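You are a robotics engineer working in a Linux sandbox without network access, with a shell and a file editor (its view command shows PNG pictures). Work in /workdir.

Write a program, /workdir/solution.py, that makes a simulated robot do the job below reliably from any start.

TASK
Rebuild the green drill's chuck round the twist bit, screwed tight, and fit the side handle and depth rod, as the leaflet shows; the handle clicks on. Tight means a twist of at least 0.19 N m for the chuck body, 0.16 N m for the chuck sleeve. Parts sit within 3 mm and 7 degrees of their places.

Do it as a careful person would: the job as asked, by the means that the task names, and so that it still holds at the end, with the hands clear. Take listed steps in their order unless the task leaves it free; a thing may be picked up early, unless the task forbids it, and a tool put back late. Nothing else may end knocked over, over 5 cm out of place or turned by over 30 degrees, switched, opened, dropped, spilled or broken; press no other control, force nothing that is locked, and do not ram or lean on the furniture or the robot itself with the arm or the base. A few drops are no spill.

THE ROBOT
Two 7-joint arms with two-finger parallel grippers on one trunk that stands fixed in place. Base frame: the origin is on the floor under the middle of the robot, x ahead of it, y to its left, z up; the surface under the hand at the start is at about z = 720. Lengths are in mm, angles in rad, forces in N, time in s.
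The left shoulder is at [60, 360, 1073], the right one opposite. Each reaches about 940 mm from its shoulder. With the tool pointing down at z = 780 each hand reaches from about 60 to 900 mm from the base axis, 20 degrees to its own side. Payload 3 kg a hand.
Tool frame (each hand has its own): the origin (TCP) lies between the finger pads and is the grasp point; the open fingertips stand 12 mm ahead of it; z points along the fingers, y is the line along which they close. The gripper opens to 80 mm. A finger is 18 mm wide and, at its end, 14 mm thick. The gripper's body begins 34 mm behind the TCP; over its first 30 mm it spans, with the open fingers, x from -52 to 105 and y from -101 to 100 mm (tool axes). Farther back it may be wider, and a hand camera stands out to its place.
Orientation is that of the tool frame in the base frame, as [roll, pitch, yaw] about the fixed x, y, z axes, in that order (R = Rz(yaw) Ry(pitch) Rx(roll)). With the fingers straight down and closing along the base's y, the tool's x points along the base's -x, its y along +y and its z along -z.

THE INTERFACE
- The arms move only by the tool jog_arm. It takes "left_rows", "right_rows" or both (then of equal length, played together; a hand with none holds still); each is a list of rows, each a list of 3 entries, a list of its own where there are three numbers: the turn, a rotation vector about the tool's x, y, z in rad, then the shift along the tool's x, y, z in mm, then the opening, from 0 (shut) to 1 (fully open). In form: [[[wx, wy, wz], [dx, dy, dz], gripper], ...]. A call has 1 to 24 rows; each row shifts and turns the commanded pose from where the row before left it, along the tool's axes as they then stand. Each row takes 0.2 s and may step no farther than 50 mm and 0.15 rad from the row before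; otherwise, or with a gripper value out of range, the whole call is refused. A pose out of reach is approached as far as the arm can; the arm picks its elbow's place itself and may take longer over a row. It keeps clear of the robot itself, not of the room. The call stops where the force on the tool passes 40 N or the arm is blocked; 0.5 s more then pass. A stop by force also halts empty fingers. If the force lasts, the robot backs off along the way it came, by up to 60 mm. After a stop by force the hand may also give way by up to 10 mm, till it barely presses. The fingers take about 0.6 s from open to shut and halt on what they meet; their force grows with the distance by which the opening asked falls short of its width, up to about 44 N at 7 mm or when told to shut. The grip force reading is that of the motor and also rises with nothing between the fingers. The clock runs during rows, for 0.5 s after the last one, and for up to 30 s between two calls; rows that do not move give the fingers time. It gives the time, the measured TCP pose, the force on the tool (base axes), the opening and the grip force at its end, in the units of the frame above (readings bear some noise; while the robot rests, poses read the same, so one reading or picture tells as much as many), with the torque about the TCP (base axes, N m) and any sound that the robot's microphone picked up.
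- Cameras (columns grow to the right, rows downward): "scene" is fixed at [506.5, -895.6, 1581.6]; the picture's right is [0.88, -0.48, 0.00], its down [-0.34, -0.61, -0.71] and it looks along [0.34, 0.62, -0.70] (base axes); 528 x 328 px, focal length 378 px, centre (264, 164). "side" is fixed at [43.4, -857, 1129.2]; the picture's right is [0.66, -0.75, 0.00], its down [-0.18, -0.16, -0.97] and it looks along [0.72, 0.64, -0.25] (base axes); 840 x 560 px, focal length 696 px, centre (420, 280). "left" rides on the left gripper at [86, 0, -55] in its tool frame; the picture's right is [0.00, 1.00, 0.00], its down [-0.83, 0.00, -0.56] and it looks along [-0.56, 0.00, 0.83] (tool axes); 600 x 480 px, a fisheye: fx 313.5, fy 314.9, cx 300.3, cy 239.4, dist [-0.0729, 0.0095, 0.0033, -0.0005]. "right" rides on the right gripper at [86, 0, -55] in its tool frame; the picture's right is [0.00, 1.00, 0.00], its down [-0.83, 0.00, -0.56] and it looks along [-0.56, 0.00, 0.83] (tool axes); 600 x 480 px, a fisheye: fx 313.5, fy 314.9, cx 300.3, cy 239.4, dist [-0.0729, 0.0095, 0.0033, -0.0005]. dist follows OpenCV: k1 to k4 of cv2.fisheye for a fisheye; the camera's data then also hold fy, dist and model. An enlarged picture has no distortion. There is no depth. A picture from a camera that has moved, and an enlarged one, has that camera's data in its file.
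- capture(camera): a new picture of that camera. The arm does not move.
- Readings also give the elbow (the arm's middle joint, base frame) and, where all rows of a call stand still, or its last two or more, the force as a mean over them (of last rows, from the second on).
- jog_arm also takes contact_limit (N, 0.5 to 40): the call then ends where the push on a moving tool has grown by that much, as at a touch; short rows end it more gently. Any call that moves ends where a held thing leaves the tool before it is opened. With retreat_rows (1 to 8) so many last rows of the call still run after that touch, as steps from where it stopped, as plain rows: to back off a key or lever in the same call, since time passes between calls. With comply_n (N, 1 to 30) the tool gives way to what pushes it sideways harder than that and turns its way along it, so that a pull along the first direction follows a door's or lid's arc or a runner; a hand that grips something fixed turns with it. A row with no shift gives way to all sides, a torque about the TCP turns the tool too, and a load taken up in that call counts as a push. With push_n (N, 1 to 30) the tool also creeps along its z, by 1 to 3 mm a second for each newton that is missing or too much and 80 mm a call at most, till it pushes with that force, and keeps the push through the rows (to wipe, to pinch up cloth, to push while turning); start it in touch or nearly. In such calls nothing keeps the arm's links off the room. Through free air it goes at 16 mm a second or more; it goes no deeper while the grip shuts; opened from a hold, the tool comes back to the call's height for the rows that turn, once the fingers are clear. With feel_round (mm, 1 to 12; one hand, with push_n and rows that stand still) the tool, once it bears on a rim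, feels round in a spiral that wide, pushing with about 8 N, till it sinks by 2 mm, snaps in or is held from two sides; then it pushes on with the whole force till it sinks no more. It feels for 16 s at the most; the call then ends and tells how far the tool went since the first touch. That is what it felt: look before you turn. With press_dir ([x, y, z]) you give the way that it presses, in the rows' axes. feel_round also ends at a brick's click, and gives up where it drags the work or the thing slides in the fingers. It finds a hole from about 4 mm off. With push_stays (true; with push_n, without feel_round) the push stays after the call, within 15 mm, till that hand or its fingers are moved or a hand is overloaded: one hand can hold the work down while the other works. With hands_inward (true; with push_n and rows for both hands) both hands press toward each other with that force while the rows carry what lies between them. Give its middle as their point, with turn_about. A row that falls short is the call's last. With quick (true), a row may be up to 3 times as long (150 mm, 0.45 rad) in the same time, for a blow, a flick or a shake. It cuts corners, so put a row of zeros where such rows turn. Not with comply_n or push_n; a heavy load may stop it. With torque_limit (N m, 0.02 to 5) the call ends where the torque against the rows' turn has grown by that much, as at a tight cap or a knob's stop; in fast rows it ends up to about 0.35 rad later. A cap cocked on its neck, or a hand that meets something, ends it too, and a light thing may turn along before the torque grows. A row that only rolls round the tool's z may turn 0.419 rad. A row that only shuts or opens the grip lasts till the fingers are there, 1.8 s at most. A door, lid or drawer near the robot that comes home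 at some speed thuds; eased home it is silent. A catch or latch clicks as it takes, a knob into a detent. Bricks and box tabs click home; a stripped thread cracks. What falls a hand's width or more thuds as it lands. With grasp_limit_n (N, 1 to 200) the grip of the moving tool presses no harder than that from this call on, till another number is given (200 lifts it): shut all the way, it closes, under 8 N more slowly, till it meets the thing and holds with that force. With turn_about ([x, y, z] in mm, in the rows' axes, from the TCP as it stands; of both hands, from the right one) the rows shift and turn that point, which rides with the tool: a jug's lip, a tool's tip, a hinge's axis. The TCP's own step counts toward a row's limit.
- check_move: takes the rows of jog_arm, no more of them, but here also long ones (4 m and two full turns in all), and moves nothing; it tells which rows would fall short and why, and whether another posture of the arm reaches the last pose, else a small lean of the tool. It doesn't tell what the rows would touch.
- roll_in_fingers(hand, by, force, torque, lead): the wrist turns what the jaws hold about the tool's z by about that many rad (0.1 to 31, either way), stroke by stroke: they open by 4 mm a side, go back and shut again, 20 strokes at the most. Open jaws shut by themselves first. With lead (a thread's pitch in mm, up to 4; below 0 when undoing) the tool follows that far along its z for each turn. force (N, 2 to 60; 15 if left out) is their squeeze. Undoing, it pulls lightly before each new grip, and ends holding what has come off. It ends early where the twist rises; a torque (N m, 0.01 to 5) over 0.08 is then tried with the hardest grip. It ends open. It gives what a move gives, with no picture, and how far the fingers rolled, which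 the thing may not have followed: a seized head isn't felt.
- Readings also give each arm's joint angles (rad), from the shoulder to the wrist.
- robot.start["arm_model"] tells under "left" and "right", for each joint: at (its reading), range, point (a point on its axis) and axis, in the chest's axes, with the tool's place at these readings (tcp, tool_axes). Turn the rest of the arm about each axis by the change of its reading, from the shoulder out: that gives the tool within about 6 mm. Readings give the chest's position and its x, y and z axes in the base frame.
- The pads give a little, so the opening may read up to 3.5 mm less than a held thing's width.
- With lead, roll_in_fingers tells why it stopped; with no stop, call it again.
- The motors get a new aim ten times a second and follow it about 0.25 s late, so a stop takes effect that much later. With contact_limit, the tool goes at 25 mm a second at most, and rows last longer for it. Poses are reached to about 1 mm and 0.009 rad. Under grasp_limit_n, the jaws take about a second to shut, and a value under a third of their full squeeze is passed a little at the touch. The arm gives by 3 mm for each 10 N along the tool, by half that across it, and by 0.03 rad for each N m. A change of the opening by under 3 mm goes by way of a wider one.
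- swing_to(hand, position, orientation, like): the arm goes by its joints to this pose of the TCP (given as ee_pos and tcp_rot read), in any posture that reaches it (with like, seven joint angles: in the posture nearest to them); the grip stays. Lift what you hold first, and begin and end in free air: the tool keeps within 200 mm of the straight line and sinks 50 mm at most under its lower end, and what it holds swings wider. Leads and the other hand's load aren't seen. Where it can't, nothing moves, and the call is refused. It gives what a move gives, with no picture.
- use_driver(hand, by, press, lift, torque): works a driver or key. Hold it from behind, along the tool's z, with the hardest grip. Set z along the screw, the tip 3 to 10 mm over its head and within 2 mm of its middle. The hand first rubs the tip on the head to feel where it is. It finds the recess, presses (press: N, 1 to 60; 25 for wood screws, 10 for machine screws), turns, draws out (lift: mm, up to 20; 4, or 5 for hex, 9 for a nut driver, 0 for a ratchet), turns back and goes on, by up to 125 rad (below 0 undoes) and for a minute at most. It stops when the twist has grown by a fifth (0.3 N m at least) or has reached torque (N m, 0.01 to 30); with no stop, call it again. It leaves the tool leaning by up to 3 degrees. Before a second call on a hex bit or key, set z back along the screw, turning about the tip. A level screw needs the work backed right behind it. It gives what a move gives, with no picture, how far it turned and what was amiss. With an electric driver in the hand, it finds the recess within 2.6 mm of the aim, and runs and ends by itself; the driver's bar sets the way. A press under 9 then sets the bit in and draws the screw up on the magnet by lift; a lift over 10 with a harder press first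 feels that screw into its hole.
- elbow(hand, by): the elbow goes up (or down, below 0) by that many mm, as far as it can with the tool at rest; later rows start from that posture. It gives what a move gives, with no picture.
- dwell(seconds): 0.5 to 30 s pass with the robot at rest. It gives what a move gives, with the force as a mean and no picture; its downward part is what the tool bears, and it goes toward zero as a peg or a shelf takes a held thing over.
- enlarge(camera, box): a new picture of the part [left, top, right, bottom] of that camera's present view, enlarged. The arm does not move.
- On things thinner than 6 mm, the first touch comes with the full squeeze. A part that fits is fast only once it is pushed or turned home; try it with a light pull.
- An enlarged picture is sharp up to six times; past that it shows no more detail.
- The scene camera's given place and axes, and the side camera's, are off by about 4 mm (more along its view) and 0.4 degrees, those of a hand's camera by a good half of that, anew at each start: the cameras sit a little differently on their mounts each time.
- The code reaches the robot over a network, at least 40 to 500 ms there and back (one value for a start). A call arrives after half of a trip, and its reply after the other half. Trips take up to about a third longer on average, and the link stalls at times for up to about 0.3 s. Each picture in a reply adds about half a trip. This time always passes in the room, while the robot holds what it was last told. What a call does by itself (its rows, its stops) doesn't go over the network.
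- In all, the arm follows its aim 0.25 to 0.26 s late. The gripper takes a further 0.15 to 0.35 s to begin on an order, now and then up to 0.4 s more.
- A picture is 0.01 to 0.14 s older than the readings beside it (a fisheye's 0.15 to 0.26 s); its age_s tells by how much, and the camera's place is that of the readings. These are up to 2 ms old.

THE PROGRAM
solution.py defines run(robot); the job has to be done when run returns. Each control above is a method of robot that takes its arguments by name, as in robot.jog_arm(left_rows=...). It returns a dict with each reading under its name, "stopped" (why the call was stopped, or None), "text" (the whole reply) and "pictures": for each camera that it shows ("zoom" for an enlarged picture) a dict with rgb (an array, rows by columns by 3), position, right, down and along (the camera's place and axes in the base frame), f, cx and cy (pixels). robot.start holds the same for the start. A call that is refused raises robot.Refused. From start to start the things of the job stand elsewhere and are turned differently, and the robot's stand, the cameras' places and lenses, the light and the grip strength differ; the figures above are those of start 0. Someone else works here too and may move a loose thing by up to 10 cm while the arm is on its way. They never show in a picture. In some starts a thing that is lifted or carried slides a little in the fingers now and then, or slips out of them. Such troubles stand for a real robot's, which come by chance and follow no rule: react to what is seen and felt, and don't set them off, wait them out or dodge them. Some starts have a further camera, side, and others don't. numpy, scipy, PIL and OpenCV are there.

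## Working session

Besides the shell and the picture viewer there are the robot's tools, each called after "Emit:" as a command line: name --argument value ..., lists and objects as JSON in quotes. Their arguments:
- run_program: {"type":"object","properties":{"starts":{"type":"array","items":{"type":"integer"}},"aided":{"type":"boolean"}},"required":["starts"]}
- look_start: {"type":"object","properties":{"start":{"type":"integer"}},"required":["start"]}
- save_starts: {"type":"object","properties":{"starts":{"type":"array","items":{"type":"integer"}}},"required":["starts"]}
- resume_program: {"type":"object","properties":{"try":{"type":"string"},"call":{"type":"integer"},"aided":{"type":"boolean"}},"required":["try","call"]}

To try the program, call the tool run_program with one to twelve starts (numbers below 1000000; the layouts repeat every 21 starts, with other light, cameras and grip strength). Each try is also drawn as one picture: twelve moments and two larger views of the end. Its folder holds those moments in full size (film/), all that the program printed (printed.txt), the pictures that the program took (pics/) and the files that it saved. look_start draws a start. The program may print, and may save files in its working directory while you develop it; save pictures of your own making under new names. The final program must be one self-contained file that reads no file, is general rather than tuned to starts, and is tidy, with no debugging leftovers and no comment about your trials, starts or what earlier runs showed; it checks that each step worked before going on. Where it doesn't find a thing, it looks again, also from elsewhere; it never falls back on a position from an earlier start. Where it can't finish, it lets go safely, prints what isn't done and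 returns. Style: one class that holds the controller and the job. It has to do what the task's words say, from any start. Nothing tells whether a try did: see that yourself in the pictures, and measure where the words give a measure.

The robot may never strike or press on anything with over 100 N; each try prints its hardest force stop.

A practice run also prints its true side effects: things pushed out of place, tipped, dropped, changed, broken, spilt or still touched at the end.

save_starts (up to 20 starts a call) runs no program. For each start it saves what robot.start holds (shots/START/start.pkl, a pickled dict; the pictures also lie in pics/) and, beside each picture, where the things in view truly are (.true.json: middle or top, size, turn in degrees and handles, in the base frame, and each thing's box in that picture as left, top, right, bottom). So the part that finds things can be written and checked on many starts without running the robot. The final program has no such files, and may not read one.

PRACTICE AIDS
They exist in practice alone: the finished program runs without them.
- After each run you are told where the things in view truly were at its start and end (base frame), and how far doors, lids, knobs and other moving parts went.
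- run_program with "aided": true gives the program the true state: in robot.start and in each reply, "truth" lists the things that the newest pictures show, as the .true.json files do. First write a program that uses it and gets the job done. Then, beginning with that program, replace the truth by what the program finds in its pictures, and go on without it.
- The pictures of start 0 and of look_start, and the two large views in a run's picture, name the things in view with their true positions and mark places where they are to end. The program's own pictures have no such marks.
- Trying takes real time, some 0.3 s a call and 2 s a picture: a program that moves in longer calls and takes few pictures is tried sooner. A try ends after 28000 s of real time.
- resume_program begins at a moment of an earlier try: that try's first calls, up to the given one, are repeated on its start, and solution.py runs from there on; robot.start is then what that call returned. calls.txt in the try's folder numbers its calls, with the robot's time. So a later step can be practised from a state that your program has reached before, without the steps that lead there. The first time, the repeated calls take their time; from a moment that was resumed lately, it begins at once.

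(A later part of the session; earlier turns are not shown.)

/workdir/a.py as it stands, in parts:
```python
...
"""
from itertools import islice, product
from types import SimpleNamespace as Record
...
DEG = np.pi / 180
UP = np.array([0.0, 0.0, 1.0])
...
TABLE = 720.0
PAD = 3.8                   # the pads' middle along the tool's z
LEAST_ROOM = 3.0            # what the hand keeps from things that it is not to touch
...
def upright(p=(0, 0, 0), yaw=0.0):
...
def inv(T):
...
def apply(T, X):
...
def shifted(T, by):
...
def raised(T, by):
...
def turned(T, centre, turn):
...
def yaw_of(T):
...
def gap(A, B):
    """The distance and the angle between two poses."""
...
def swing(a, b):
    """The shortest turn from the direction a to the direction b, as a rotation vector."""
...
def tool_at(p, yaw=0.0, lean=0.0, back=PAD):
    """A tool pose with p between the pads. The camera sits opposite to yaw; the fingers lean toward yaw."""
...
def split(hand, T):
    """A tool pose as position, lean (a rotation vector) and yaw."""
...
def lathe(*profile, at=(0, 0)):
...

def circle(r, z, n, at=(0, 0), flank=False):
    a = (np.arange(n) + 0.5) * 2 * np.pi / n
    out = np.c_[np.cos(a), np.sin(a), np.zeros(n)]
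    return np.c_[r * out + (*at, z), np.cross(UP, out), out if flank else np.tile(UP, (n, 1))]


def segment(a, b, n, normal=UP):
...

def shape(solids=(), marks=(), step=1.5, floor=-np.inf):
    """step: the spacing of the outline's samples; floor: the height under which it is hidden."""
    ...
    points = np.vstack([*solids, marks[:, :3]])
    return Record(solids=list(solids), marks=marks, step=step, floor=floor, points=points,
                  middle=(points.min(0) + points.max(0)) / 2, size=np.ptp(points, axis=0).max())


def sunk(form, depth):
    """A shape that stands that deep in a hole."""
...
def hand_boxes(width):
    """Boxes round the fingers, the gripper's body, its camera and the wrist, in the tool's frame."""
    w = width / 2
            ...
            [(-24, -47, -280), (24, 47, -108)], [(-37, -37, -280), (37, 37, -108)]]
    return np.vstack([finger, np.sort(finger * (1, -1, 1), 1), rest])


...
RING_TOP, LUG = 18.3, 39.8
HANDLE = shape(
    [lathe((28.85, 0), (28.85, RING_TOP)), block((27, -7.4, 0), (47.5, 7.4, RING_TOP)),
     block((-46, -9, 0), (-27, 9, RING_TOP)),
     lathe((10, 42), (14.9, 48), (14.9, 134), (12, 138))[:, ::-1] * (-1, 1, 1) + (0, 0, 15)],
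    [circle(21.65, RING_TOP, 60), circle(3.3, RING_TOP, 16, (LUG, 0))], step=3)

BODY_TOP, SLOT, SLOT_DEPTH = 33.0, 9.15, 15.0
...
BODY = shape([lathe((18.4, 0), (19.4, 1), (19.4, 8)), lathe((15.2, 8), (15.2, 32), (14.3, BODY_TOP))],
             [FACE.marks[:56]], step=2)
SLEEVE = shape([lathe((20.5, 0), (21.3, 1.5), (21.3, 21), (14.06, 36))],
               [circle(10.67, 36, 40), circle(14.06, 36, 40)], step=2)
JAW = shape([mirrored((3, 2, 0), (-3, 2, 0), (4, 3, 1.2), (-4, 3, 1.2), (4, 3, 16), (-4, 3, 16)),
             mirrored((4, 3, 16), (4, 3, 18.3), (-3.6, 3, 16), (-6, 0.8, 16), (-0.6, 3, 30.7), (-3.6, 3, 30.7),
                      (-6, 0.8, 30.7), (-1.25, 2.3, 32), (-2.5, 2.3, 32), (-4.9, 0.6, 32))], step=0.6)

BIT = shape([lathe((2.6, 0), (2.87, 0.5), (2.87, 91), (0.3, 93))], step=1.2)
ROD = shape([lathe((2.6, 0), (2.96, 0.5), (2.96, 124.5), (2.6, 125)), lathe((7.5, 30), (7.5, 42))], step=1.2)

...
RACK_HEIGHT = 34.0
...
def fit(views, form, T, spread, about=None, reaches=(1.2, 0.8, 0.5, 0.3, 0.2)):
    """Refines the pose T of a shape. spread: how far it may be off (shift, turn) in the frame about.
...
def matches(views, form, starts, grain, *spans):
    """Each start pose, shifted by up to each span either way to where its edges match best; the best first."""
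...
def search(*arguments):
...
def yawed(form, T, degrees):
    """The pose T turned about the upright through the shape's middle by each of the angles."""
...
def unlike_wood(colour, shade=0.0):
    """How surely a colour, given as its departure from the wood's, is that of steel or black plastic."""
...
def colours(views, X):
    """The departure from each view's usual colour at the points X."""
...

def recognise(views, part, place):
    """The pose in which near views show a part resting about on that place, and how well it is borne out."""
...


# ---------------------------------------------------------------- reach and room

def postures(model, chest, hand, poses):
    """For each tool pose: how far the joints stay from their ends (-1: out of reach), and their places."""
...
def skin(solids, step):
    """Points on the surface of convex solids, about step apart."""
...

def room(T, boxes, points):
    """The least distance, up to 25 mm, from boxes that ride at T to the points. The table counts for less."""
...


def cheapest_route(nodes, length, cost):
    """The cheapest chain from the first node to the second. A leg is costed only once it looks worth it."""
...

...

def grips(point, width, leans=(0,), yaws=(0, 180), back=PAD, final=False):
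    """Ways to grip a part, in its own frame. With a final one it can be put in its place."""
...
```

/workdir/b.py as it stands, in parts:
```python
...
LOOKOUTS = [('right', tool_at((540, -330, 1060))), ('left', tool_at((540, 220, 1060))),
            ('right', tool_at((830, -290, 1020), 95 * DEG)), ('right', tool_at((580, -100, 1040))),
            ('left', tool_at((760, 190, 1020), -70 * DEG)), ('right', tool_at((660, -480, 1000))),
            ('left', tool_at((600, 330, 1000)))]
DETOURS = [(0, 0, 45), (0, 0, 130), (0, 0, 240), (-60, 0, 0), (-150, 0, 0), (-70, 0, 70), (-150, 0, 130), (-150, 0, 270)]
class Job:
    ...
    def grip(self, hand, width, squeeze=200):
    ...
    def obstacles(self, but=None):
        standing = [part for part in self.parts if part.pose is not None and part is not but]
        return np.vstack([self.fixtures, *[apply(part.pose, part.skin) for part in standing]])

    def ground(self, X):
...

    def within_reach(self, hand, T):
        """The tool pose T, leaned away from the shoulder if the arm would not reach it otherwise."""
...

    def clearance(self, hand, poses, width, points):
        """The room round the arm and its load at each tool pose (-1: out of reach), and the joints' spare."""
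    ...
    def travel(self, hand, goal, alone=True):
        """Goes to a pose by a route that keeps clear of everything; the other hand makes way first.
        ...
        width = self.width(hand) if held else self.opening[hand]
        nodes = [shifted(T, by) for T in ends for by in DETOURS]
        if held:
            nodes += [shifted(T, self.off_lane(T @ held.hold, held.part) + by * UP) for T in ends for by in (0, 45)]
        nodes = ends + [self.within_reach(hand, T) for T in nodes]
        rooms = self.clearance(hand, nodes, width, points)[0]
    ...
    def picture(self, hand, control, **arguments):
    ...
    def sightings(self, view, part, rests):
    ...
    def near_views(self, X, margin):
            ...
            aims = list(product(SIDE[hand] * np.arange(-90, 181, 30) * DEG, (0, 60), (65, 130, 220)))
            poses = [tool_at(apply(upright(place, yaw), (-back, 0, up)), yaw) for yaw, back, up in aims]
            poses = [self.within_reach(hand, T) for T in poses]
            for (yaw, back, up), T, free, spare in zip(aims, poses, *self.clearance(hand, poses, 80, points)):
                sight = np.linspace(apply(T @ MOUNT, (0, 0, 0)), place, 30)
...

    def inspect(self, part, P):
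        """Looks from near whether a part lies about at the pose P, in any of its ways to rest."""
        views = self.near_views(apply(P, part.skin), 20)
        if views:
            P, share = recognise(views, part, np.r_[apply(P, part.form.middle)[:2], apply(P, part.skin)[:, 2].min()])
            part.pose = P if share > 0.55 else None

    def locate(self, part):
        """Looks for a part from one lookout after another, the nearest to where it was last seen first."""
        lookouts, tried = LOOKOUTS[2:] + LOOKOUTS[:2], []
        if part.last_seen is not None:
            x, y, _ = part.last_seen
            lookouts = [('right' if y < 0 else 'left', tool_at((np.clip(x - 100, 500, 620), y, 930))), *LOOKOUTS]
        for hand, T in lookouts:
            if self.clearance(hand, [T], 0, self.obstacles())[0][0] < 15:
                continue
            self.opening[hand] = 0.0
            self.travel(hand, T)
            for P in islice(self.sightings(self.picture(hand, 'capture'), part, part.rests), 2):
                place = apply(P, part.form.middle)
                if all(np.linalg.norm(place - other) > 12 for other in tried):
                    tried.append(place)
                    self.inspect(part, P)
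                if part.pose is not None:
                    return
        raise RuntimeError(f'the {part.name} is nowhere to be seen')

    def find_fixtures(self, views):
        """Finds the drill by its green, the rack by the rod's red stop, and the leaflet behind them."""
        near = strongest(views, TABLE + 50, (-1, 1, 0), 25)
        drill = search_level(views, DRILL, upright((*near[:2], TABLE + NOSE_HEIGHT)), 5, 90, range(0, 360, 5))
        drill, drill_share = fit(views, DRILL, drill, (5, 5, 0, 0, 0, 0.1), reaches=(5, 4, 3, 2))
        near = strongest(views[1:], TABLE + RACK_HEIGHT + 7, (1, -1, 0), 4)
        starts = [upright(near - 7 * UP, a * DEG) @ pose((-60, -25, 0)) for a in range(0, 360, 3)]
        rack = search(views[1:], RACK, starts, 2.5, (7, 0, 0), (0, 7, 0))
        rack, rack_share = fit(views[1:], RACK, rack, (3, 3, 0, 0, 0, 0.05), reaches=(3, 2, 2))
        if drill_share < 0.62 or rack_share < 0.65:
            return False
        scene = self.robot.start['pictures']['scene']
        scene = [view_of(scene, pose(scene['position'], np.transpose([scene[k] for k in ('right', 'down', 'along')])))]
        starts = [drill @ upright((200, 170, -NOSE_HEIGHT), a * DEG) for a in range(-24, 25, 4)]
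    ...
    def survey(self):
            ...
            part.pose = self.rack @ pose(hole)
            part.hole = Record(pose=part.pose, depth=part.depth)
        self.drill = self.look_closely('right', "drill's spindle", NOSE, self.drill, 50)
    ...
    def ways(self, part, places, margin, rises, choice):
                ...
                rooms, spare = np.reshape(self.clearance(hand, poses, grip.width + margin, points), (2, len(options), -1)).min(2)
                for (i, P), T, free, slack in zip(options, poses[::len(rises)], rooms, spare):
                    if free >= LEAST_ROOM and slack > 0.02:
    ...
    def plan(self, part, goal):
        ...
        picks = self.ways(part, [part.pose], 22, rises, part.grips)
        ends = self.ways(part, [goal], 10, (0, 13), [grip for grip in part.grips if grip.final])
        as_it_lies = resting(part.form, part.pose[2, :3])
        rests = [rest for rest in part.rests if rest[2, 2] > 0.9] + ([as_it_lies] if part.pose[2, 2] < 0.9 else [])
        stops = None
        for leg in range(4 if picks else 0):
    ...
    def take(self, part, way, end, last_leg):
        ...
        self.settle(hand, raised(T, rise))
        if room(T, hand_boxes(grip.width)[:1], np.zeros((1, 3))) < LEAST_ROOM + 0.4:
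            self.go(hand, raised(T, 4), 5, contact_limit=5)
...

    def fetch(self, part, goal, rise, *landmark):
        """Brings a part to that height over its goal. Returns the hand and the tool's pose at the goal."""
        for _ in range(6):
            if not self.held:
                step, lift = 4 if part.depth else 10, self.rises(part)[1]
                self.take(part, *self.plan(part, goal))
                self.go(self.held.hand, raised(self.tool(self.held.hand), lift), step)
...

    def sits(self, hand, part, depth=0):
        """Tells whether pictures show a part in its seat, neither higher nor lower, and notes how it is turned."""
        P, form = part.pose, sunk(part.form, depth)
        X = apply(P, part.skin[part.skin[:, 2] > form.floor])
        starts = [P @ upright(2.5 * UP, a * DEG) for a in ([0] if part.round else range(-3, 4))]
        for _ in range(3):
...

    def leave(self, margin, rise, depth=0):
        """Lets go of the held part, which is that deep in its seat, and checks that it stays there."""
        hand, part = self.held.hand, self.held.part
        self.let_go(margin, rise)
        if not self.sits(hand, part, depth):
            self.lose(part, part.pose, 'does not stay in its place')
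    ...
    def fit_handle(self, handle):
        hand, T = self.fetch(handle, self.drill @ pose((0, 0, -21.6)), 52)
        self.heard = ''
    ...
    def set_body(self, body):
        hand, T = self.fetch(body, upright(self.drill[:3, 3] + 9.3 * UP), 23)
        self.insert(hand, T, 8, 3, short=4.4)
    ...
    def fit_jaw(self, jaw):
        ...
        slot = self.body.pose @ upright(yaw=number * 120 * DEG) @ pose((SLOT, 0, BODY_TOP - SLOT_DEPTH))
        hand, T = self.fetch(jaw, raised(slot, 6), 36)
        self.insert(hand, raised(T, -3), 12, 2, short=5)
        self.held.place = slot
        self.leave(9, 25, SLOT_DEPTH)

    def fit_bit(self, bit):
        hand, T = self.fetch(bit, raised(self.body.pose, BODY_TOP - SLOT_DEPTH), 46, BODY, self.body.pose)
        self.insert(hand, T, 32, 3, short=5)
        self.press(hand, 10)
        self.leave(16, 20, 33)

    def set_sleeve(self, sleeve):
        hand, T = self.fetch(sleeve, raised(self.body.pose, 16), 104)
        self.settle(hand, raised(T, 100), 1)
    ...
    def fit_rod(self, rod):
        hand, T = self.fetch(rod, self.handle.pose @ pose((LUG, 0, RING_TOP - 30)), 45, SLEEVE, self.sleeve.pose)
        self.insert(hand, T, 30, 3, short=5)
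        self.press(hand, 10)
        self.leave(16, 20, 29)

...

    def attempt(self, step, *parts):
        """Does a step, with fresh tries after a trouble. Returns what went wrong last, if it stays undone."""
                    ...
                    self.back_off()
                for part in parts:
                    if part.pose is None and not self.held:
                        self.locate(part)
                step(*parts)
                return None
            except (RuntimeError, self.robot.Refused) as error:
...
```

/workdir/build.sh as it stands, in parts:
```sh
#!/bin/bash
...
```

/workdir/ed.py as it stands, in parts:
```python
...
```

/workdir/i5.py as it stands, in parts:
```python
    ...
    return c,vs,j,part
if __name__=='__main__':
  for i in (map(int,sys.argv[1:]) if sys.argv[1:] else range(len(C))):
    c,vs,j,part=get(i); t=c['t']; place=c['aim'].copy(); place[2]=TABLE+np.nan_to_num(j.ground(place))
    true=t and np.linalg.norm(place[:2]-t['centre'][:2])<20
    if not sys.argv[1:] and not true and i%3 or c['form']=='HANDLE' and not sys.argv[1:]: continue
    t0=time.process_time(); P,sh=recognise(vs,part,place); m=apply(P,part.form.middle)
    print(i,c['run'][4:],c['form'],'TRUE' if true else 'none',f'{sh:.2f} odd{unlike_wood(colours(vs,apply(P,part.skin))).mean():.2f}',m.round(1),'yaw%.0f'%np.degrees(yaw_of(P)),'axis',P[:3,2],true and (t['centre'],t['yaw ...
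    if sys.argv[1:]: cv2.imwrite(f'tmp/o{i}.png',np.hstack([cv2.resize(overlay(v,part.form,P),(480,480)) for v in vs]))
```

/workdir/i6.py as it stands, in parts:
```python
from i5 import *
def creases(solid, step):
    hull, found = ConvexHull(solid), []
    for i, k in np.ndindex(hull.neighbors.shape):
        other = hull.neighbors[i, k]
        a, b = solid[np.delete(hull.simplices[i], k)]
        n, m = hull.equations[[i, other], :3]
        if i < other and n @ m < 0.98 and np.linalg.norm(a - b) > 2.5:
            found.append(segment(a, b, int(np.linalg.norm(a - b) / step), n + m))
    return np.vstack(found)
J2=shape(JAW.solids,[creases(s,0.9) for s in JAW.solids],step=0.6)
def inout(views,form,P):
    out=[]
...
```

View /workdir/tmp/s.png

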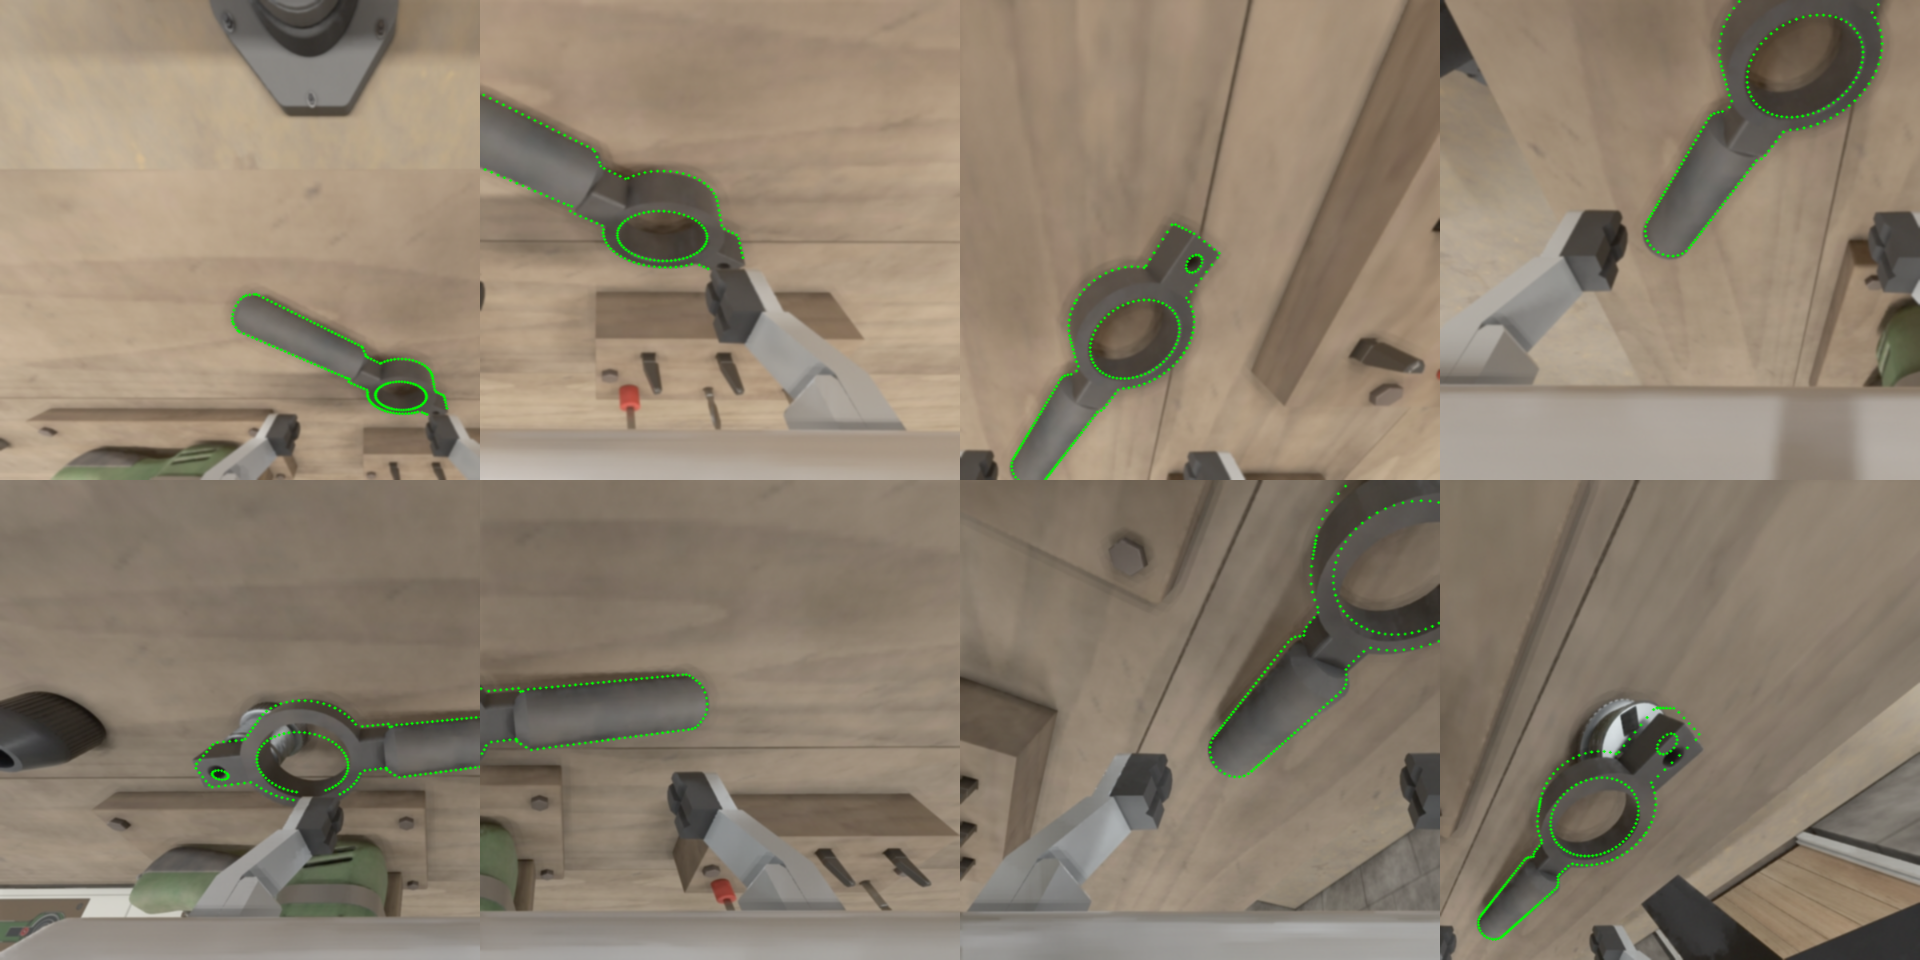

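```bash
cd /workdir && cat > tmp/e.py <<'EOF'
import sys; sys.path.insert(0,'/workdir')
from ed import *
# shapes
a=sub(a,'''def shape(solids=(), marks=()''','''def creases(solid, step):
    hull, found = ConvexHull(solid), []
    for i, k in np.ndindex(hull.neighbors.shape):
        a, b = solid[np.delete(hull.simplices[i], k)]
        n, m = hull.equations[[i, hull.neighbors[i, k]], :3]
        if i < hull.neighbors[i, k] and n @ m < 0.98 and np.linalg.norm(a - b) > 2.5:
            found.append(segment(a, b, int(np.linalg.norm(a - b) / step), n + m))
    return np.vstack(found)


def shape(solids=(), marks=()''')
a=sub(a,'''    return Record(solids=list(solids), marks=marks, step=step, floor=floor, points=points,
                  middle=(points.min(0) + points.max(0)) / 2, size=np.ptp(points, axis=0).max())''','''    return Record(solids=list(solids), marks=marks, step=step, floor=floor, points=points,
                  middle=(points.min(0) + points.max(0)) / 2, size=np.ptp(points, axis=0).max(),
                  long_axis=np.ptp(points, axis=0).argmax())''')
a=sub(a,'''def circle(r, z, n, at=(0, 0), flank=False):
    a = (np.arange(n) + 0.5) * 2 * np.pi / n
    out = np.c_[np.cos(a), np.sin(a), np.zeros(n)]
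    return np.c_[r * out + (*at, z), np.cross(UP, out), out if flank else np.tile(UP, (n, 1))]''','''def circle(r, z, n, at=(0, 0), flank=False, normal=UP):
    a = (np.arange(n) + 0.5) * 2 * np.pi / n
    out = np.c_[np.cos(a), np.sin(a), np.zeros(n)]
    return np.c_[r * out + (*at, z), np.cross(UP, out), out if flank else np.tile(normal, (n, 1))]''')
a=sub(a,"""    [circle(21.65, RING_TOP, 60), circle(3.3, RING_TOP, 16, (LUG, 0))], step=3)""","""    [circle(21.65, RING_TOP, 60), circle(3.3, RING_TOP, 16, (LUG, 0)),
     circle(21.65, 0, 60, normal=-UP), circle(3.3, 0, 16, (LUG, 0), normal=-UP)], step=3)""")
a=sub(a,"\nBIT = shape(","CREASED_JAW = shape(JAW.solids, [creases(solid, 0.9) for solid in JAW.solids], JAW.step)\n\nBIT = shape(")
a=between(a,"def recognise(","# ---------------------------------------------------------------- reach and room",'''def recognise(views, part, guess, propped):
    """The pose in which near views show a part that lies about like the guess, or None.

    It lies in one of its ways to rest or, if propped, with an end on something."""
    form = CREASED_JAW if part.form is JAW else part.form
    ground, tilt = apply(guess, form.points)[:, 2].min(), 0.15 * propped
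    rests = [resting(form, rest[2, :3] + slope * rest[0, :3])
             for rest in part.rests for slope in ((-0.36, -0.18, 0.18, 0.36) if propped else [0])]
    for notches, grain, span in ((1, 2, 16), (1 / 3, 0.6, 2.4))[:2 - propped]:
        place = (*apply(guess, form.middle)[:2], ground - TABLE)
        starts = [P for rest in rests for P in yawed(form, shifted(rest, place), headings(part, rest, notches))
                  if form.size < 60 or abs(np.cross(P[:3, form.long_axis], guess[:3, form.long_axis])[2]) < 0.05 * span ** 0.6]
        found = matches(views, form, starts, grain, (span, 0, 0), (0, span, 0))
        guess = found[0]
    spread, reaches = (2, 2, 0.3 + 20 * tilt, tilt, tilt, 0.1), (5, 3.5, 2) * propped + (1.2, 0.8, 0.5, 0.3, 0.3)
    P, share = max((fit(views, form, P, spread, reaches=reaches) for P in found[:1 + 3 * propped]), key=lambda entry: entry[1])
    P = P if propped else raised(P, (guess - P)[2, 3])
    on_wood = ground < TABLE + 2 * RACK_HEIGHT
    if share < 0.45 + tilt or on_wood and unlike_wood(colours(views, apply(P, part.skin))).mean() < 0.5:
        return None
    if form is BIT:
        foot, tip = (colours(views, apply(P, np.outer(np.arange(z, z + 26, 0.5), UP))).mean(2).std(1).mean() for z in (4, 63))
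        print('rough',foot,tip)
        return None if max(foot, tip) < FLUTED else P @ pose((0, 0, BIT.size), (np.pi, 0, 0)) if foot > tip else P
    return P


''')
a=sub(a,"BIT = shape([lathe((2.6, 0), (2.87","FLUTED = 0.1                # the least flicker of brightness along the bit's flutes\nBIT = shape([lathe((2.6, 0), (2.87")
a=between(a,"def room(T, boxes","def cheapest_route",'''def distance(T, boxes, points):
    """The least distance, up to 25 mm, from boxes that ride at T to the points."""
    X = apply(inv(T), points)
    X = X[((X > boxes.min((0, 1)) - 25) & (X < boxes.max((0, 1)) + 25)).all(1), None]
    return np.sqrt((np.maximum(np.maximum(boxes[:, 0] - X, X - boxes[:, 1]), 0) ** 2).sum(2).min(initial=625))


def lowest(T, boxes):
    """The height of the lowest corner of boxes that ride at T."""
    return T[2, 3] + (boxes * T[2, :3]).min(1).sum(1).min()


def room(T, boxes, points):
    """The room that boxes have at T among the points and over the table, which they may come nearer to."""
    return min(distance(T, boxes, points), LEAST_ROOM + (lowest(T, boxes) - TABLE) / 2.5)


''')
a=a[:a.index("def grips(point")]+'''def grips(point, width, leans=(0,), yaws=(0, 180), back=PAD, final=False, rest=pose()):
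    """Ways to grip a part from above when it lies as in rest. With a final one it can be put in its place."""
    return [Record(pose=inv(rest) @ tool_at(apply(rest, point), yaw * DEG, lean * DEG, back), width=width, final=final,
                   rough=False) for yaw in yaws for lean in leans]


def resting(form, up):
    """The pose of a part on the table with its direction up upward, its length along x and its middle over the origin."""
    T = pose(turn=swing(np.array(up) / np.linalg.norm(up), UP))
    T = upright(yaw=-np.arctan2(*T[1::-1, form.long_axis].round(6))) @ T
    return shifted(T, (*-apply(T, form.middle)[:2], TABLE - apply(T, form.points)[:, 2].min()))


def headings(part, P, notches=1.0):
    """The angles in degrees, so many notches apart, by which a part at the pose P can be turned to look different."""
    return [0] if part.round and abs(P[2, 2]) > 0.9 else np.arange(0, 360, notches * part.notch)


def tips_at(p, yaw, lean):
    """A tool pose with the fingertips' lowest edge just over the point p."""
    T = tool_at((0, 0, 0), yaw * DEG, lean * DEG)
    return shifted(T, p + 0.3 * UP - apply(T, (8.5 * np.sign(lean), 0, 12.3)))


def low_grips(rest, point, width, final=False):
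    """Grips on a thin part that lies in the pose rest: the fingertips reach the table beside the point."""
    poses = [inv(rest) @ tips_at((*apply(rest, point)[:2], TABLE), yaw, lean)
             for yaw in (0, 180) for lean in (-52, -30, 0, 30)]
    return [Record(pose=T, width=width, final=final and T[2, 2] < 0.1, rough=False) for T in poses]


def by_pads_only(choice, points):
    """The grips with which only the pads touch a part."""
    return [grip for grip in choice if distance(grip.pose, hand_boxes(grip.width)[2:], points) > 2]


def rough_grips(part):
    """Grips from all sides on a part as it lies. It may turn between the fingers as they shut."""
    X, found = apply(part.pose, part.skin), []
    foot = X[:, 2].min() + 1.2 * (X[:, 2].min() > TABLE + 2 * RACK_HEIGHT)
    along = np.eye(3)[part.form.long_axis] * part.form.size
    for share, yaw, lean in product((0, -0.3, 0.3), range(0, 360, 20), (-50, -25, 0, 30)):
        point = apply(part.pose, part.form.middle + share * along)
        T = max(tips_at((*point[:2], foot), yaw, lean), tool_at(point, yaw * DEG, lean * DEG), key=lambda T: T[2, 3])
        between = apply(inv(T), X)
        width = 2 * abs(between[abs(between[:, 0]) < 14, 1]).max()
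        if width < 66 and not (share and part.round and part.form.size < 60):
            found.append(Record(pose=inv(part.pose) @ T, width=width, final=False, rough=True))
    return by_pads_only(found, part.skin)


def new_part(name, form, choice, rests, round_part=True):
    """A part's pose is None while it is held or lost; depth is how far it must rise to come out of a hole."""
    points = skin(form.solids, 4)
    return Record(name=name, form=form, skin=points, boxes=np.array([(s.min(0), s.max(0)) for s in form.solids]),
                  grips=by_pads_only(choice, points), rests=rests, round=round_part, notch=24 if form.size < 60 else 6,
                  spins=[upright(yaw=a * DEG) for a in (range(0, 360, 10) if round_part else [0])],
                  pose=None, depth=0.0, hole=None, seat=None, last_seen=None)


def new_parts():
    """The handle, the chuck body, the three jaws, the bit, the sleeve and the rod."""
    handle_rests = [resting(HANDLE, up) for up in (UP, (0, 0.26, -1), (0, -0.26, -1), (1, 0, 0))]
    handle = grips((0, 0, 12.5), 57.5, yaws=(180, 160, 200), final=True)
    handle += grips((0, 0, 13), 57.5, (-25, 25), final=True) + grips((0, 0, 12.5), 57.5, yaws=(130, 230, 50, -50))
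    handle += grips((-62, 0, 16), 30, (-29, 0, 19)) + grips((-118, 0, 16), 30, (-45, 0, 30))
    for rest in handle_rests[1:3]:
        handle += grips((-75, 0, 15), 30, (-28, 0, 18), rest=rest)
    body_rests = [resting(BODY, up) for up in (UP, (1, 0, -0.175), -UP)]
    body = grips((0, 0, 23.5), 30.5, (0, 48), [0], final=True)
    body += grips((0, 0, 23.5), 30.5, (-45, -25, 25, -100, 100, -70, 70), [0]) + grips((0, 0, 5), 38.8, (130, 180, -130), [0])
    sleeve_rests = [resting(SLEEVE, up) for up in (UP, (1, 0, 0), -UP)]
    sleeve = grips((0, 0, 15), 42.5, [-52], [0], 6, True) + grips((0, 0, 16), 42.5, [38], [0], 6)
    sleeve += grips((0, 0, 14), 42.5, (-30, 0, 30, -90, 90, 130, 180, -130), [0])
    jaw_rests = [resting(JAW, up) for up in (UP, (0, 1, 0), (0, -1, 0), (-1, 0, 0), (1, 0, 0.135))]
    jaw = grips((3, 0, 21.5), 6, final=True) + grips((4.5, 0, 22.5), 6, (-15, -8, 8, 15), final=True)
    jaw += grips((-0.9, 0, 21), 9.8, (-12, 0, 12), (90, 270))
    for rest, width in zip(jaw_rests[1:], (9.8, 9.8, 6, 6)):
        jaw += low_grips(rest, (-0.9, 0, 16.5), width)
    bit_rest, rod_rest = resting(BIT, (1, 0, 0)), resting(ROD, (1, 0, 0.055))
    bit = grips((0, 0, 72), 6, (35, 42, 50), [0], final=True) + low_grips(bit_rest, (0, 0, 66), 6, final=True)
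    rod = grips((0, 0, 114), 6, (38, 45, 52), [0], final=True) + low_grips(rod_rest, (0, 0, 106), 6, final=True)
    return [new_part('side handle', HANDLE, handle, handle_rests, False), new_part('chuck body', BODY, body, body_rests),
            *[new_part('chuck jaw', JAW, jaw, jaw_rests, False) for _ in range(3)],
            new_part('twist bit', BIT, bit, [bit_rest]), new_part('chuck sleeve', SLEEVE, sleeve, sleeve_rests),
            new_part('depth rod', ROD, rod, [rod_rest])]
'''
a=sub(a,'''    """Boxes round the fingers, the gripper's body, its camera and the wrist, in the tool's frame."""''','''    """Boxes round the two fingertips, the fingers, the gripper's body, its camera and the wrist, in the tool's frame."""''')
a=sub(a,"    return np.vstack([finger, np.sort(finger * (1, -1, 1), 1), rest])","    return np.array([np.sort(box * (1, side, 1), 0) for box in finger for side in (-1, 1)] + rest)")

# ---- job
b=between(b,"    def within_reach(self","    def clearance(",'''    def reachable(self, hand, poses):
        """The tool poses, each leaned away from the shoulder if the arm would not reach it otherwise."""
        out = (np.array(poses)[:, :3, 3] - self.robot.start['arm_model'][hand]['point'][0]) * (1, 1, 0)
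        axes = np.cross(out, UP) / np.linalg.norm(out, axis=1, keepdims=True)
        leaned = np.array([[turned(T, T[:3, 3], a * DEG * axis) for a in (0, 3, 6, 10, 15)] for T, axis in zip(poses, axes)])
        good = self.postures(hand, np.vstack(leaned))[0].reshape(len(poses), -1) > 0.1
        return list(leaned[np.arange(len(poses)), good.argmax(1)])

    def within_reach(self, hand, T):
        return self.reachable(hand, [T])[0]

''')
b=sub(b,"        nodes = [shifted(T, by) for T in ends for by in DETOURS]\n","        nodes = [shifted(T, by) for T in ends for by in (*DETOURS, -50 * T[:3, 2])]\n")
b=sub(b,"ends + [self.within_reach(hand, T) for T in nodes]","ends + self.reachable(hand, nodes)")
b=sub(b,'''            poses = [tool_at(apply(upright(place, yaw), (-back, 0, up)), yaw) for yaw, back, up in aims]
            poses = [self.within_reach(hand, T) for T in poses]
''','''            poses = self.reachable(hand, [tool_at(apply(upright(place, yaw), (-back, 0, up)), yaw) for yaw, back, up in aims])
''')
b=sub(b,'''        standing = [part for part in self.parts if part.pose is not None and part is not but]
        return np.vstack([self.fixtures, *[apply(part.pose, part.skin) for part in standing]])
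''','''        """Points on all things but one part. What that part lies on is drawn lower, as the fingers may reach it."""
        standing = [part for part in self.parts if part.pose is not None and part is not but]
        X = np.vstack([self.fixtures, *[apply(part.pose, part.skin) for part in standing]])
        if but and but.pose is not None:
            X[abs(X[:, 2] + 1 - apply(but.pose, but.skin)[:, 2].min()) < 1.5, 2] -= LEAST_ROOM
        return X
''')
b=between(b,"    def inspect(self","    def find_fixtures(",'''    def inspect(self, part, P):
        """Looks from near whether a part lies about at the pose P."""
        views = self.near_views(apply(P, part.skin), 20)
        for propped in (False, True)[:1 + (part.form.size > 60)]:
            if views and part.pose is None:
                part.pose = recognise(views, part, P, propped)

    def look_into(self, part, nest):
        """Looks whether a part has dropped into its hole in the rack or onto its seat, and how deep."""
        form, high = sunk(part.form, nest.hidden), min(nest.depth, 24)
        X = apply(nest.pose, part.skin[part.skin[:, 2] > form.floor])
        views = self.near_views(np.vstack([X, X + high * UP]), 8)
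        play = 1.0 if nest.hidden else 4.0
        turns = product([0], (0, -9, -18, -27), range(-18, 19, 6)) if part is self.handle else [(0, 0, 0)]
        starts = [nest.pose @ pose(high / 2 * UP, DEG * np.array(turn)) for turn in turns]
        if views:
            P = search(views, form, starts, play / 2, *np.diag((play, play, high / 2 + 1)))
            reaches = np.geomspace(1.2 * play, 0.4, 6)
            P, share = fit(views, form, P, (play, play, 2, 0.03 * play, 0.03 * play, 0.1 * (not part.round)), reaches=reaches)
            print('into',share,P[:3,3]-nest.pose[:3,3])
            if share > 0.55:
                part.pose, part.depth = P, max(1.0, nest.depth - (P - nest.pose)[2, 3])
        if part.pose is None and part.form is JAW and nest is part.seat:
            self.inspect(part, raised(self.body.pose, BODY_TOP))

    def look_over(self, part, hand, T, tried):
        """Looks over the table from a lookout, then closely at the likeliest places not yet tried."""
        if self.clearance(hand, [T], 0, self.obstacles())[0][0] < 15:
            return
        self.opening[hand] = 0.0
        self.travel(hand, T)
        for P in islice(self.sightings(self.picture(hand, 'capture'), part, part.rests), 2):
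            place = apply(P, part.form.middle)
            if part.pose is None and all(np.linalg.norm(place - other) > 12 for other in tried):
                tried.append(place)
                self.inspect(part, P)

    def locate(self, part):
        """Looks for a part in one place after another, the nearest to where it was last seen first."""
        lookouts, tried, near, far = LOOKOUTS[2:] + LOOKOUTS[:2], [], [], []
        if part.last_seen is not None:
            x, y, _ = part.last_seen
            lookouts = [('right' if y < 0 else 'left', tool_at((np.clip(x - 100, 500, 620), y, 930))), *LOOKOUTS]
            for nest in filter(None, (part.hole, part.seat)):
                off = np.linalg.norm((apply(nest.pose, part.form.middle) - part.last_seen)[:2])
                (near if off < 30 else far).append(partial(self.look_into, part, nest))
        for look in near + [partial(self.look_over, part, *lookout, tried) for lookout in lookouts] + far:
            look()
            if part.pose is not None:
                return
        raise RuntimeError(f'the {part.name} is nowhere to be seen')

''')
a=sub(a,"from itertools import","from functools import partial\nfrom itertools import")
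b=sub(b,"part.hole = Record(pose=part.pose, depth=part.depth)","part.hole = Record(pose=part.pose, hidden=part.depth, depth=part.depth)")
b=sub(b,"ends = self.ways(part, [goal], 10, (0, 13), [grip","ends = self.ways(part, [goal], 10, (6, 18), [grip")
b=sub(b,'''        rests = [rest for rest in part.rests if rest[2, 2] > 0.9] + ([as_it_lies] if part.pose[2, 2] < 0.9 else [])
''','''        rests = [rest for rest in part.rests if rest[2, 2] > min(0.9, part.pose[2, 2] + 0.5)]
        rests += [as_it_lies] * int(part.pose[2, 2] < 0.9)
''')
b=sub(b,'''                for (i, P), T, free, slack in zip(options, poses[::len(rises)], rooms, spare):''','''                for (i, P), T, free, slack in zip(options, poses[::len(rises)], rooms, spare):''')
b=sub(b,"        if room(T, hand_boxes(grip.width)[:1], np.zeros((1, 3))) < LEAST_ROOM + 0.4:","        if lowest(T, hand_boxes(grip.width)[:2]) < TABLE + self.ground(apply(T, (0, 0, 12))) + 1:")
b=between(b,"    def fetch(self","            if not self.held:",'''    def fetch(self, part, seat, hidden, rise, *landmark):
        """Brings a part to rise over its seat, in which that much of it will be hidden.

        Returns the hand and the tool's pose at the seat."""
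        part.seat = Record(pose=seat, hidden=hidden, depth=rise - 14)
        for _ in range(6):
''')
b=sub(b,"self.take(part, *self.plan(part, goal))","self.take(part, *self.plan(part, seat))")
b=sub(b,'''    def sits(self, hand, part, depth=0):''','''    def sits(self, hand, part):''')
b=sub(b,"sunk(part.form, depth)\n        X = apply(P, part.skin[part.skin[:, 2] > form.floor])\n        starts = [P @","sunk(part.form, part.seat.hidden)\n        X = apply(P, part.skin[part.skin[:, 2] > form.floor])\n        starts = [P @")
b=sub(b,'''    def leave(self, margin, rise, depth=0):
        """Lets go of the held part, which is that deep in its seat, and checks that it stays there."""''','''    def leave(self, margin, rise):
        """Lets go of the held part and checks that it stays in its seat."""''')
b=sub(b,"self.sits(hand, part, depth)","self.sits(hand, part)")
b=sub(b,"pose((0, 0, -21.6)), 52)","pose((0, 0, -21.6)), 0, 52)")
b=sub(b,"9.3 * UP), 23)","9.3 * UP), 0, 23)")
b=sub(b,'''self.fetch(jaw, raised(slot, 6), 36)
        self.insert(hand, raised(T, -3), 12, 2, short=5)
        self.held.place = slot
        self.leave(9, 25, SLOT_DEPTH)''','''self.fetch(jaw, slot, SLOT_DEPTH, 42)
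        self.insert(hand, raised(T, 3), 12, 2, short=5)
        self.leave(9, 25)''')
b=sub(b,"BODY_TOP - SLOT_DEPTH), 46, BODY","BODY_TOP - SLOT_DEPTH), 33, 46, BODY")
b=sub(b,"self.leave(16, 20, 33)","self.leave(16, 20)")
b=sub(b,"raised(self.body.pose, 16), 104)","raised(self.body.pose, 16), 0, 104)")
b=sub(b,"RING_TOP - 30)), 45, SLEEVE","RING_TOP - 30)), 29, 45, SLEEVE")
b=sub(b,"self.leave(16, 20, 29)","self.leave(16, 20)")
b=sub(b,'''    def attempt(self, step, *parts):''','''    def recover(self, part):
        """Finds a lost part. Tells whether it has dropped into its seat and needs no push."""
        self.locate(part)
        far, askew = gap(part.pose, part.seat.pose) if part.seat else (np.inf, 0)
        if far > 2.5 or part.pose[2, 2] < np.cos(4 * DEG) or part is self.handle:
            return False
        part.pose = part.seat.pose
        return True

    def attempt(self, step, *parts):''').replace("far, askew = gap(part.pose, part.seat.pose) if part.seat else (np.inf, 0)","far = gap(part.pose, part.seat.pose)[0] if part.seat else np.inf")
b=sub(b,'''                for part in parts:
                    if part.pose is None and not self.held:
                        self.locate(part)
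                step(*parts)
                return None''','''                if not any(part.pose is None and not self.held and self.recover(part) for part in parts):
                    step(*parts)
                return None''')
save(a,b)
s=open('/workdir/i5.py').read()
s=s[:s.index("if __name__")]+'''if __name__=='__main__':
  fit0=main.fit; sh=[]
  def fit1(*a,**k):
      r=fit0(*a,**k); sh.append(round(r[1],2)); return r
  main.fit=fit1
  for i in (map(int,sys.argv[1:]) if sys.argv[1:] else range(len(C))):
    c,vs,j,part=get(i); t=c['t']; place=c['aim'].copy(); place[2]=np.nan_to_num(j.ground(place))
    true=t and np.linalg.norm(place[:2]-t['centre'][:2])<20+.15*part.form.size
    if not sys.argv[1:] and not true and i%3 and c['form']!='BIT': continue
    yaw=0
    if part.form.size>60:
        L=[l for l in open(f"runs/{c['run']}/log.txt") if l.startswith(f"  fit {c['ns'][-1]} inspect")]; l=max(L,key=lambda l:float(l.split('share=')[1][:4]))
        yaw=float(l.split('yaw')[1].split()[0])+4+(90 if c['form']=='BIT' else 0)
        if true: place[:2]=np.array(t['centre'][:2])+(5,-7); yaw=t['yaw']+5+(90 if c['form']=='BIT' else 0)
    G=yawed(part.form,shifted(part.rests[0],place),[yaw])[0]
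    t0=time.process_time(); sh.clear(); P=recognise(vs,part,G,False)
    if P is None and part.form.size>60: P=recognise(vs,part,G,True)
    print(i,c['run'][4:],c['form'],'TRUE' if true else 'none',*sh,P is not None and (apply(P,part.form.middle).round(1),'yaw%.0f'%np.degrees(yaw_of(P)),P[:3,2]),true and (t['centre'],t['yaw'],t['tilt']),f'{time.process_time()-t0:.1f}s',flush=True)
    if sys.argv[1:] and P is not None: cv2.imwrite(f'tmp/o{i}.png',np.hstack([cv2.resize(overlay(v,part.form,P),(480,480)) for v in vs]))
'''
open('/workdir/i5.py','w').write(s)
EOF
python tmp/e.py && ./build.sh && timeout 570 python i5.py | sed 's/array//g'
```

```text
0 start0 BODY TRUE 0.77 (([ 802.5, -440.2,  736.5]), 'yaw-0', ([0., 0., 1.])) ([803.0, -440.0, 736.0], 166.0, 0) 1.6s
1 start0 BODY TRUE 0.72 (([ 651.6, -125.1,  736.5]), 'yaw2', ([0., 0., 1.])) ([652.0, -125.0, 736.0], 177.0, 0) 1.6s
2 start0 JAW TRUE 0.59 (([646.4,  -8.7, 736. ]), 'yaw3', ([0., 0., 1.])) ([646.0, -8.0, 736.0], 13.0, 0) 4.5s
3 start0 JAW TRUE 0.57 (([ 652.5, -114.5,  736. ]), 'yaw69', ([0., 0., 1.])) ([652.0, -114.0, 736.0], 69.0, 0) 4.9s
6 start0 JAW TRUE 0.7 (([ 652.2, -114.7,  736. ]), 'yaw69', ([0., 0., 1.])) ([652.0, -114.0, 736.0], 69.0, 0) 4.9s
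7 start0 JAW TRUE 0.53 (([ 652.8, -114.6,  736. ]), 'yaw68', ([0., 0., 1.])) ([652.0, -114.0, 736.0], 69.0, 0) 5.1s
9 start0 JAW TRUE 0.49 (([ 652.6, -114.7,  736. ]), 'yaw69', ([0., 0., 1.])) ([652.0, -114.0, 736.0], 69.0, 0) 5.4s
10 start0 JAW TRUE 0.68 (([ 652.1, -114.5,  736. ]), 'yaw69', ([0., 0., 1.])) ([652.0, -114.0, 736.0], 69.0, 0) 4.8s
11 start0 JAW TRUE 0.7 (([629.3,  86.3, 725. ]), 'yaw-1', ([-0.99,  0.02,  0.13])) ([629.0, 86.0, 725.0], -1.0, 83) 4.0s
12 start0 JAW TRUE 0.52 (([630.6,  86.1, 725. ]), 'yaw-4', ([-0.99,  0.07,  0.13])) ([630.0, 87.0, 725.0], -1.0, 83) 3.9s
13 start0 JAW TRUE 0.68 (([647.7,  16.2, 725. ]), 'yaw2', ([-0.99, -0.03,  0.13])) ([648.0, 16.0, 725.0], 1.0, 83) 4.4s
14 start0 JAW TRUE 0.74 (([636.3,  30.5, 725. ]), 'yaw-62', ([-0.47,  0.87,  0.13])) ([636.0, 30.0, 725.0], -63.0, 83) 4.1s
15 start0 JAW TRUE 0.68 (([639.9, -76.1, 725. ]), 'yaw-113', ([-0.39, -0.92,  0.  ])) ([640.0, -76.0, 725.0], 67.0, 90) 4.9s
16 start0 BIT none 0.06 0.08 0.08 0.1 0.09 False False 1.7s
17 start0 BIT none 0.14 0.15 0.15 0.16 0.2 False False 2.3s
18 start0 BIT none 0.11 0.14 0.14 0.14 0.14 False False 1.9s
19 start0 BIT none 0.24 0.26 0.25 0.25 0.22 False False 2.3s
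20 start0 BIT none 0.07 0.09 0.09 0.13 0.1 False False 2.0s
21 start0 BIT none 0.24 0.29 0.25 0.22 0.23 False False 2.1s
22 start0 BIT none 0.17 0.14 0.14 0.15 0.14 False False 0.8s
23 start0 BIT none 0.15 0.15 0.17 0.16 0.12 False False 2.2s
24 start0 BIT none 0.09 0.15 0.14 0.15 0.13 False False 2.3s
25 start0 SLEEVE TRUE 0.81 (([ 701.9, -510.6,  738. ]), 'yaw3', ([0., 0., 1.])) ([702.0, -511.0, 738.0], -21.0, 0) 1.4s
27 start1 BODY TRUE 0.83 (([655.1, -36.9, 736.5]), 'yaw-0', ([0., 0., 1.])) ([655.0, -37.0, 736.0], 65.0, 0) 1.3s
28 start1 BODY TRUE 0.85 (([700.6,  48.5, 736.5]), 'yaw-0', ([0., 0., 1.])) ([701.0, 48.0, 736.0], 13.0, 0) 1.1s
29 start1 JAW TRUE 0.78 (([641.9, 243.9, 723. ]), 'yaw-172', ([-0.13,  0.99,  0.  ])) ([642.0, 244.0, 723.0], -173.0, 90) 3.3s
30 start1 JAW TRUE 0.67 (([641.9, 244.6, 723. ]), 'yaw-173', ([-0.12,  0.99,  0.  ])) ([642.0, 244.0, 723.0], -173.0, 90) 3.3s
33 start1 JAW none 0.34 False False 3.9s
36 start1 JAW none 0.19 False False 4.5s
39 start1 JAW none 0.24 False False 3.4s
42 start1 JAW none 0.28 False False 3.3s
rough 0.32793552 0.072075844
44 start1 BIT TRUE 0.78 (([656.9, 220.4, 722.9]), 'yaw-175', ([-1.  , -0.08, -0.  ])) ([656.0, 220.0, 723.0], 96.0, 90) 0.6s
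45 start1 BIT none 0.16 0.2 0.27 0.25 0.3 False False 1.7s
46 start1 BIT none 0.21 0.24 0.31 0.23 0.21 False False 1.8s
47 start1 BIT none 0.15 0.34 0.33 0.39 0.41 False False 1.5s
48 start1 BIT none 0.28 0.31 0.37 0.34 0.35 False False 1.7s
49 start1 BIT none 0.34 0.49 0.52 0.54 0.5 False False 1.4s
50 start1 BIT none 0.12 0.11 0.11 0.12 0.08 False False 1.5s
51 start1 BIT none 0.2 0.28 0.27 0.21 0.27 False False 2.2s
52 start2 HANDLE TRUE 0.92 (([ 635.1, -110.1,  735. ]), 'yaw-42', ([0., 0., 1.])) ([635.0, -111.0, 735.0], -42.0, 0) 8.7s
53 start2 JAW TRUE 0.68 (([653.1,  22. , 736. ]), 'yaw-179', ([0., 0., 1.])) ([653.0, 22.0, 736.0], -180.0, 0) 3.5s
54 start2 JAW none 0.22 False False 4.2s
57 start2 JAW none 0.4 False False 3.7s
60 start2 JAW none 0.32 False False 3.5s
63 start2 JAW none 0.33 False False 3.5s
65 start2 JAW TRUE 0.71 (([612.2,  57. , 723. ]), 'yaw51', ([-0.77,  0.63,  0.  ])) ([612.0, 57.0, 723.0], 51.0, 90) 4.4s
66 start2 JAW TRUE 0.67 (([638.5,  10. , 723. ]), 'yaw-41', ([-0.66, -0.75,  0.  ])) ([638.0, 10.0, 723.0], -42.0, 90) 4.9s
67 start2 BIT none 0.26 0.42 0.43 0.44 0.45 False False 2.2s
rough 0.23966691 0.04601769
68 start2 BIT TRUE 0.53 (([ 675.8, -180.4,  722.9]), 'yaw-66', ([ 0.4 , -0.92, -0.  ])) ([677.0, -179.0, 723.0], 24.0, 90) 1.0s
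rough 0.24170434 0.04245604
69 start2 BIT TRUE 0.76 (([636.6, 158.1, 722.9]), 'yaw-35', ([ 0.82, -0.58, -0.  ])) ([638.0, 157.0, 723.0], 56.0, 90) 1.1s
70 start3 HANDLE TRUE 0.5 (([654.3, -79. , 734.9]), 'yaw-89', ([-0.25, -0.  , -0.97])) ([652.0, -76.0, 753.0], -92.0, 17) 10.7s
72 start3 HANDLE none 0.33 0.46 0.43 0.45 0.45 False False 39.8s
75 start3 HANDLE TRUE 0.45 0.95 0.58 0.48 0.47 (([652.5, -75.5, 752.3]), 'yaw-92', ([-0.19,  0.22,  0.96])) ([652.0, -76.0, 753.0], -92.0, 17) 26.7s
78 start3 HANDLE none 0.34 0.39 0.46 0.33 0.33 False False 20.7s
79 start3 BODY TRUE 0.37 False ([656.0, -159.0, 736.0], -32.0, 0) 1.2s
81 start3 BODY TRUE 0.59 (([ 656.6, -159. ,  736.5]), 'yaw3', ([0., 0., 1.])) ([656.0, -159.0, 736.0], -32.0, 0) 1.5s
83 start3 BODY TRUE 0.43 False ([656.0, -159.0, 736.0], -32.0, 0) 1.6s
84 start3 BODY TRUE 0.4 False ([656.0, -159.0, 736.0], -32.0, 0) 1.6s
87 start7 HANDLE TRUE 0.83 (([702.9, 183.4, 735. ]), 'yaw-87', ([0., 0., 1.])) ([703.0, 183.0, 735.0], -87.0, 0) 11.0s
88 start7 HANDLE TRUE 0.87 (([648.9, 140.8, 734.9]), 'yaw61', ([-0.22,  0.12, -0.97])) ([649.0, 141.0, 734.0], 61.0, 165) 10.8s
90 start7 HANDLE none 0.55 (([691.6, 220.9, 734.9]), 'yaw-118', ([-0.22,  0.12, -0.97])) False 10.8s
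93 start7 HANDLE TRUE 0.82 (([649.2, 141.4, 734.9]), 'yaw61', ([-0.22,  0.12, -0.97])) ([649.0, 141.0, 734.0], 61.0, 165) 10.5s
95 start7 JAW TRUE 0.75 (([655.4,  -2.9, 736. ]), 'yaw178', ([0., 0., 1.])) ([655.0, -3.0, 736.0], 178.0, 0) 4.6s
96 start7 JAW TRUE 0.82 (([678. , -40.2, 736. ]), 'yaw-107', ([0., 0., 1.])) ([678.0, -40.0, 736.0], -105.0, 0) 4.9s
97 start7 JAW TRUE 0.76 (([617.5, -15.5, 725. ]), 'yaw150', ([ 0.86, -0.49,  0.13])) ([618.0, -16.0, 725.0], 150.0, 83) 4.4s
98 start7 SLEEVE TRUE 0.9 (([ 662.6, -104. ,  738. ]), 'yaw-1', ([0., 0., 1.])) ([663.0, -104.0, 738.0], 53.0, 0) 1.4s
99 start7 SLEEVE none 0.22 False False 1.3s
102 start7 SLEEVE none 0.2 False False 1.3s
105 start7 SLEEVE none 0.21 False False 1.5s
108 start7 SLEEVE none 0.28 False False 1.3s
110 start13 JAW TRUE 0.67 (([650. ,  72.5, 736. ]), 'yaw2', ([0., 0., 1.])) ([650.0, 72.0, 736.0], -1.0, 0) 4.0s
111 start13 JAW TRUE 0.65 (([ 684.6, -108.4,  723. ]), 'yaw-8', ([-0.14, -0.99,  0.  ])) ([684.0, -109.0, 723.0], -10.0, 90) 3.8s
112 start13 JAW TRUE 0.67 (([630.5, 114.6, 723. ]), 'yaw-117', ([-0.89,  0.46,  0.  ])) ([630.0, 115.0, 723.0], -118.0, 90) 3.4s
113 start13 JAW TRUE 0.75 (([649.1,  69.5, 736. ]), 'yaw92', ([0., 0., 1.])) ([649.0, 70.0, 736.0], 94.0, 0) 3.2s
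114 start13 SLEEVE TRUE 0.7 (([ 744.6, -410.6,  738. ]), 'yaw0', ([0., 0., 1.])) ([745.0, -411.0, 738.0], -129.0, 0) 1.1s
```

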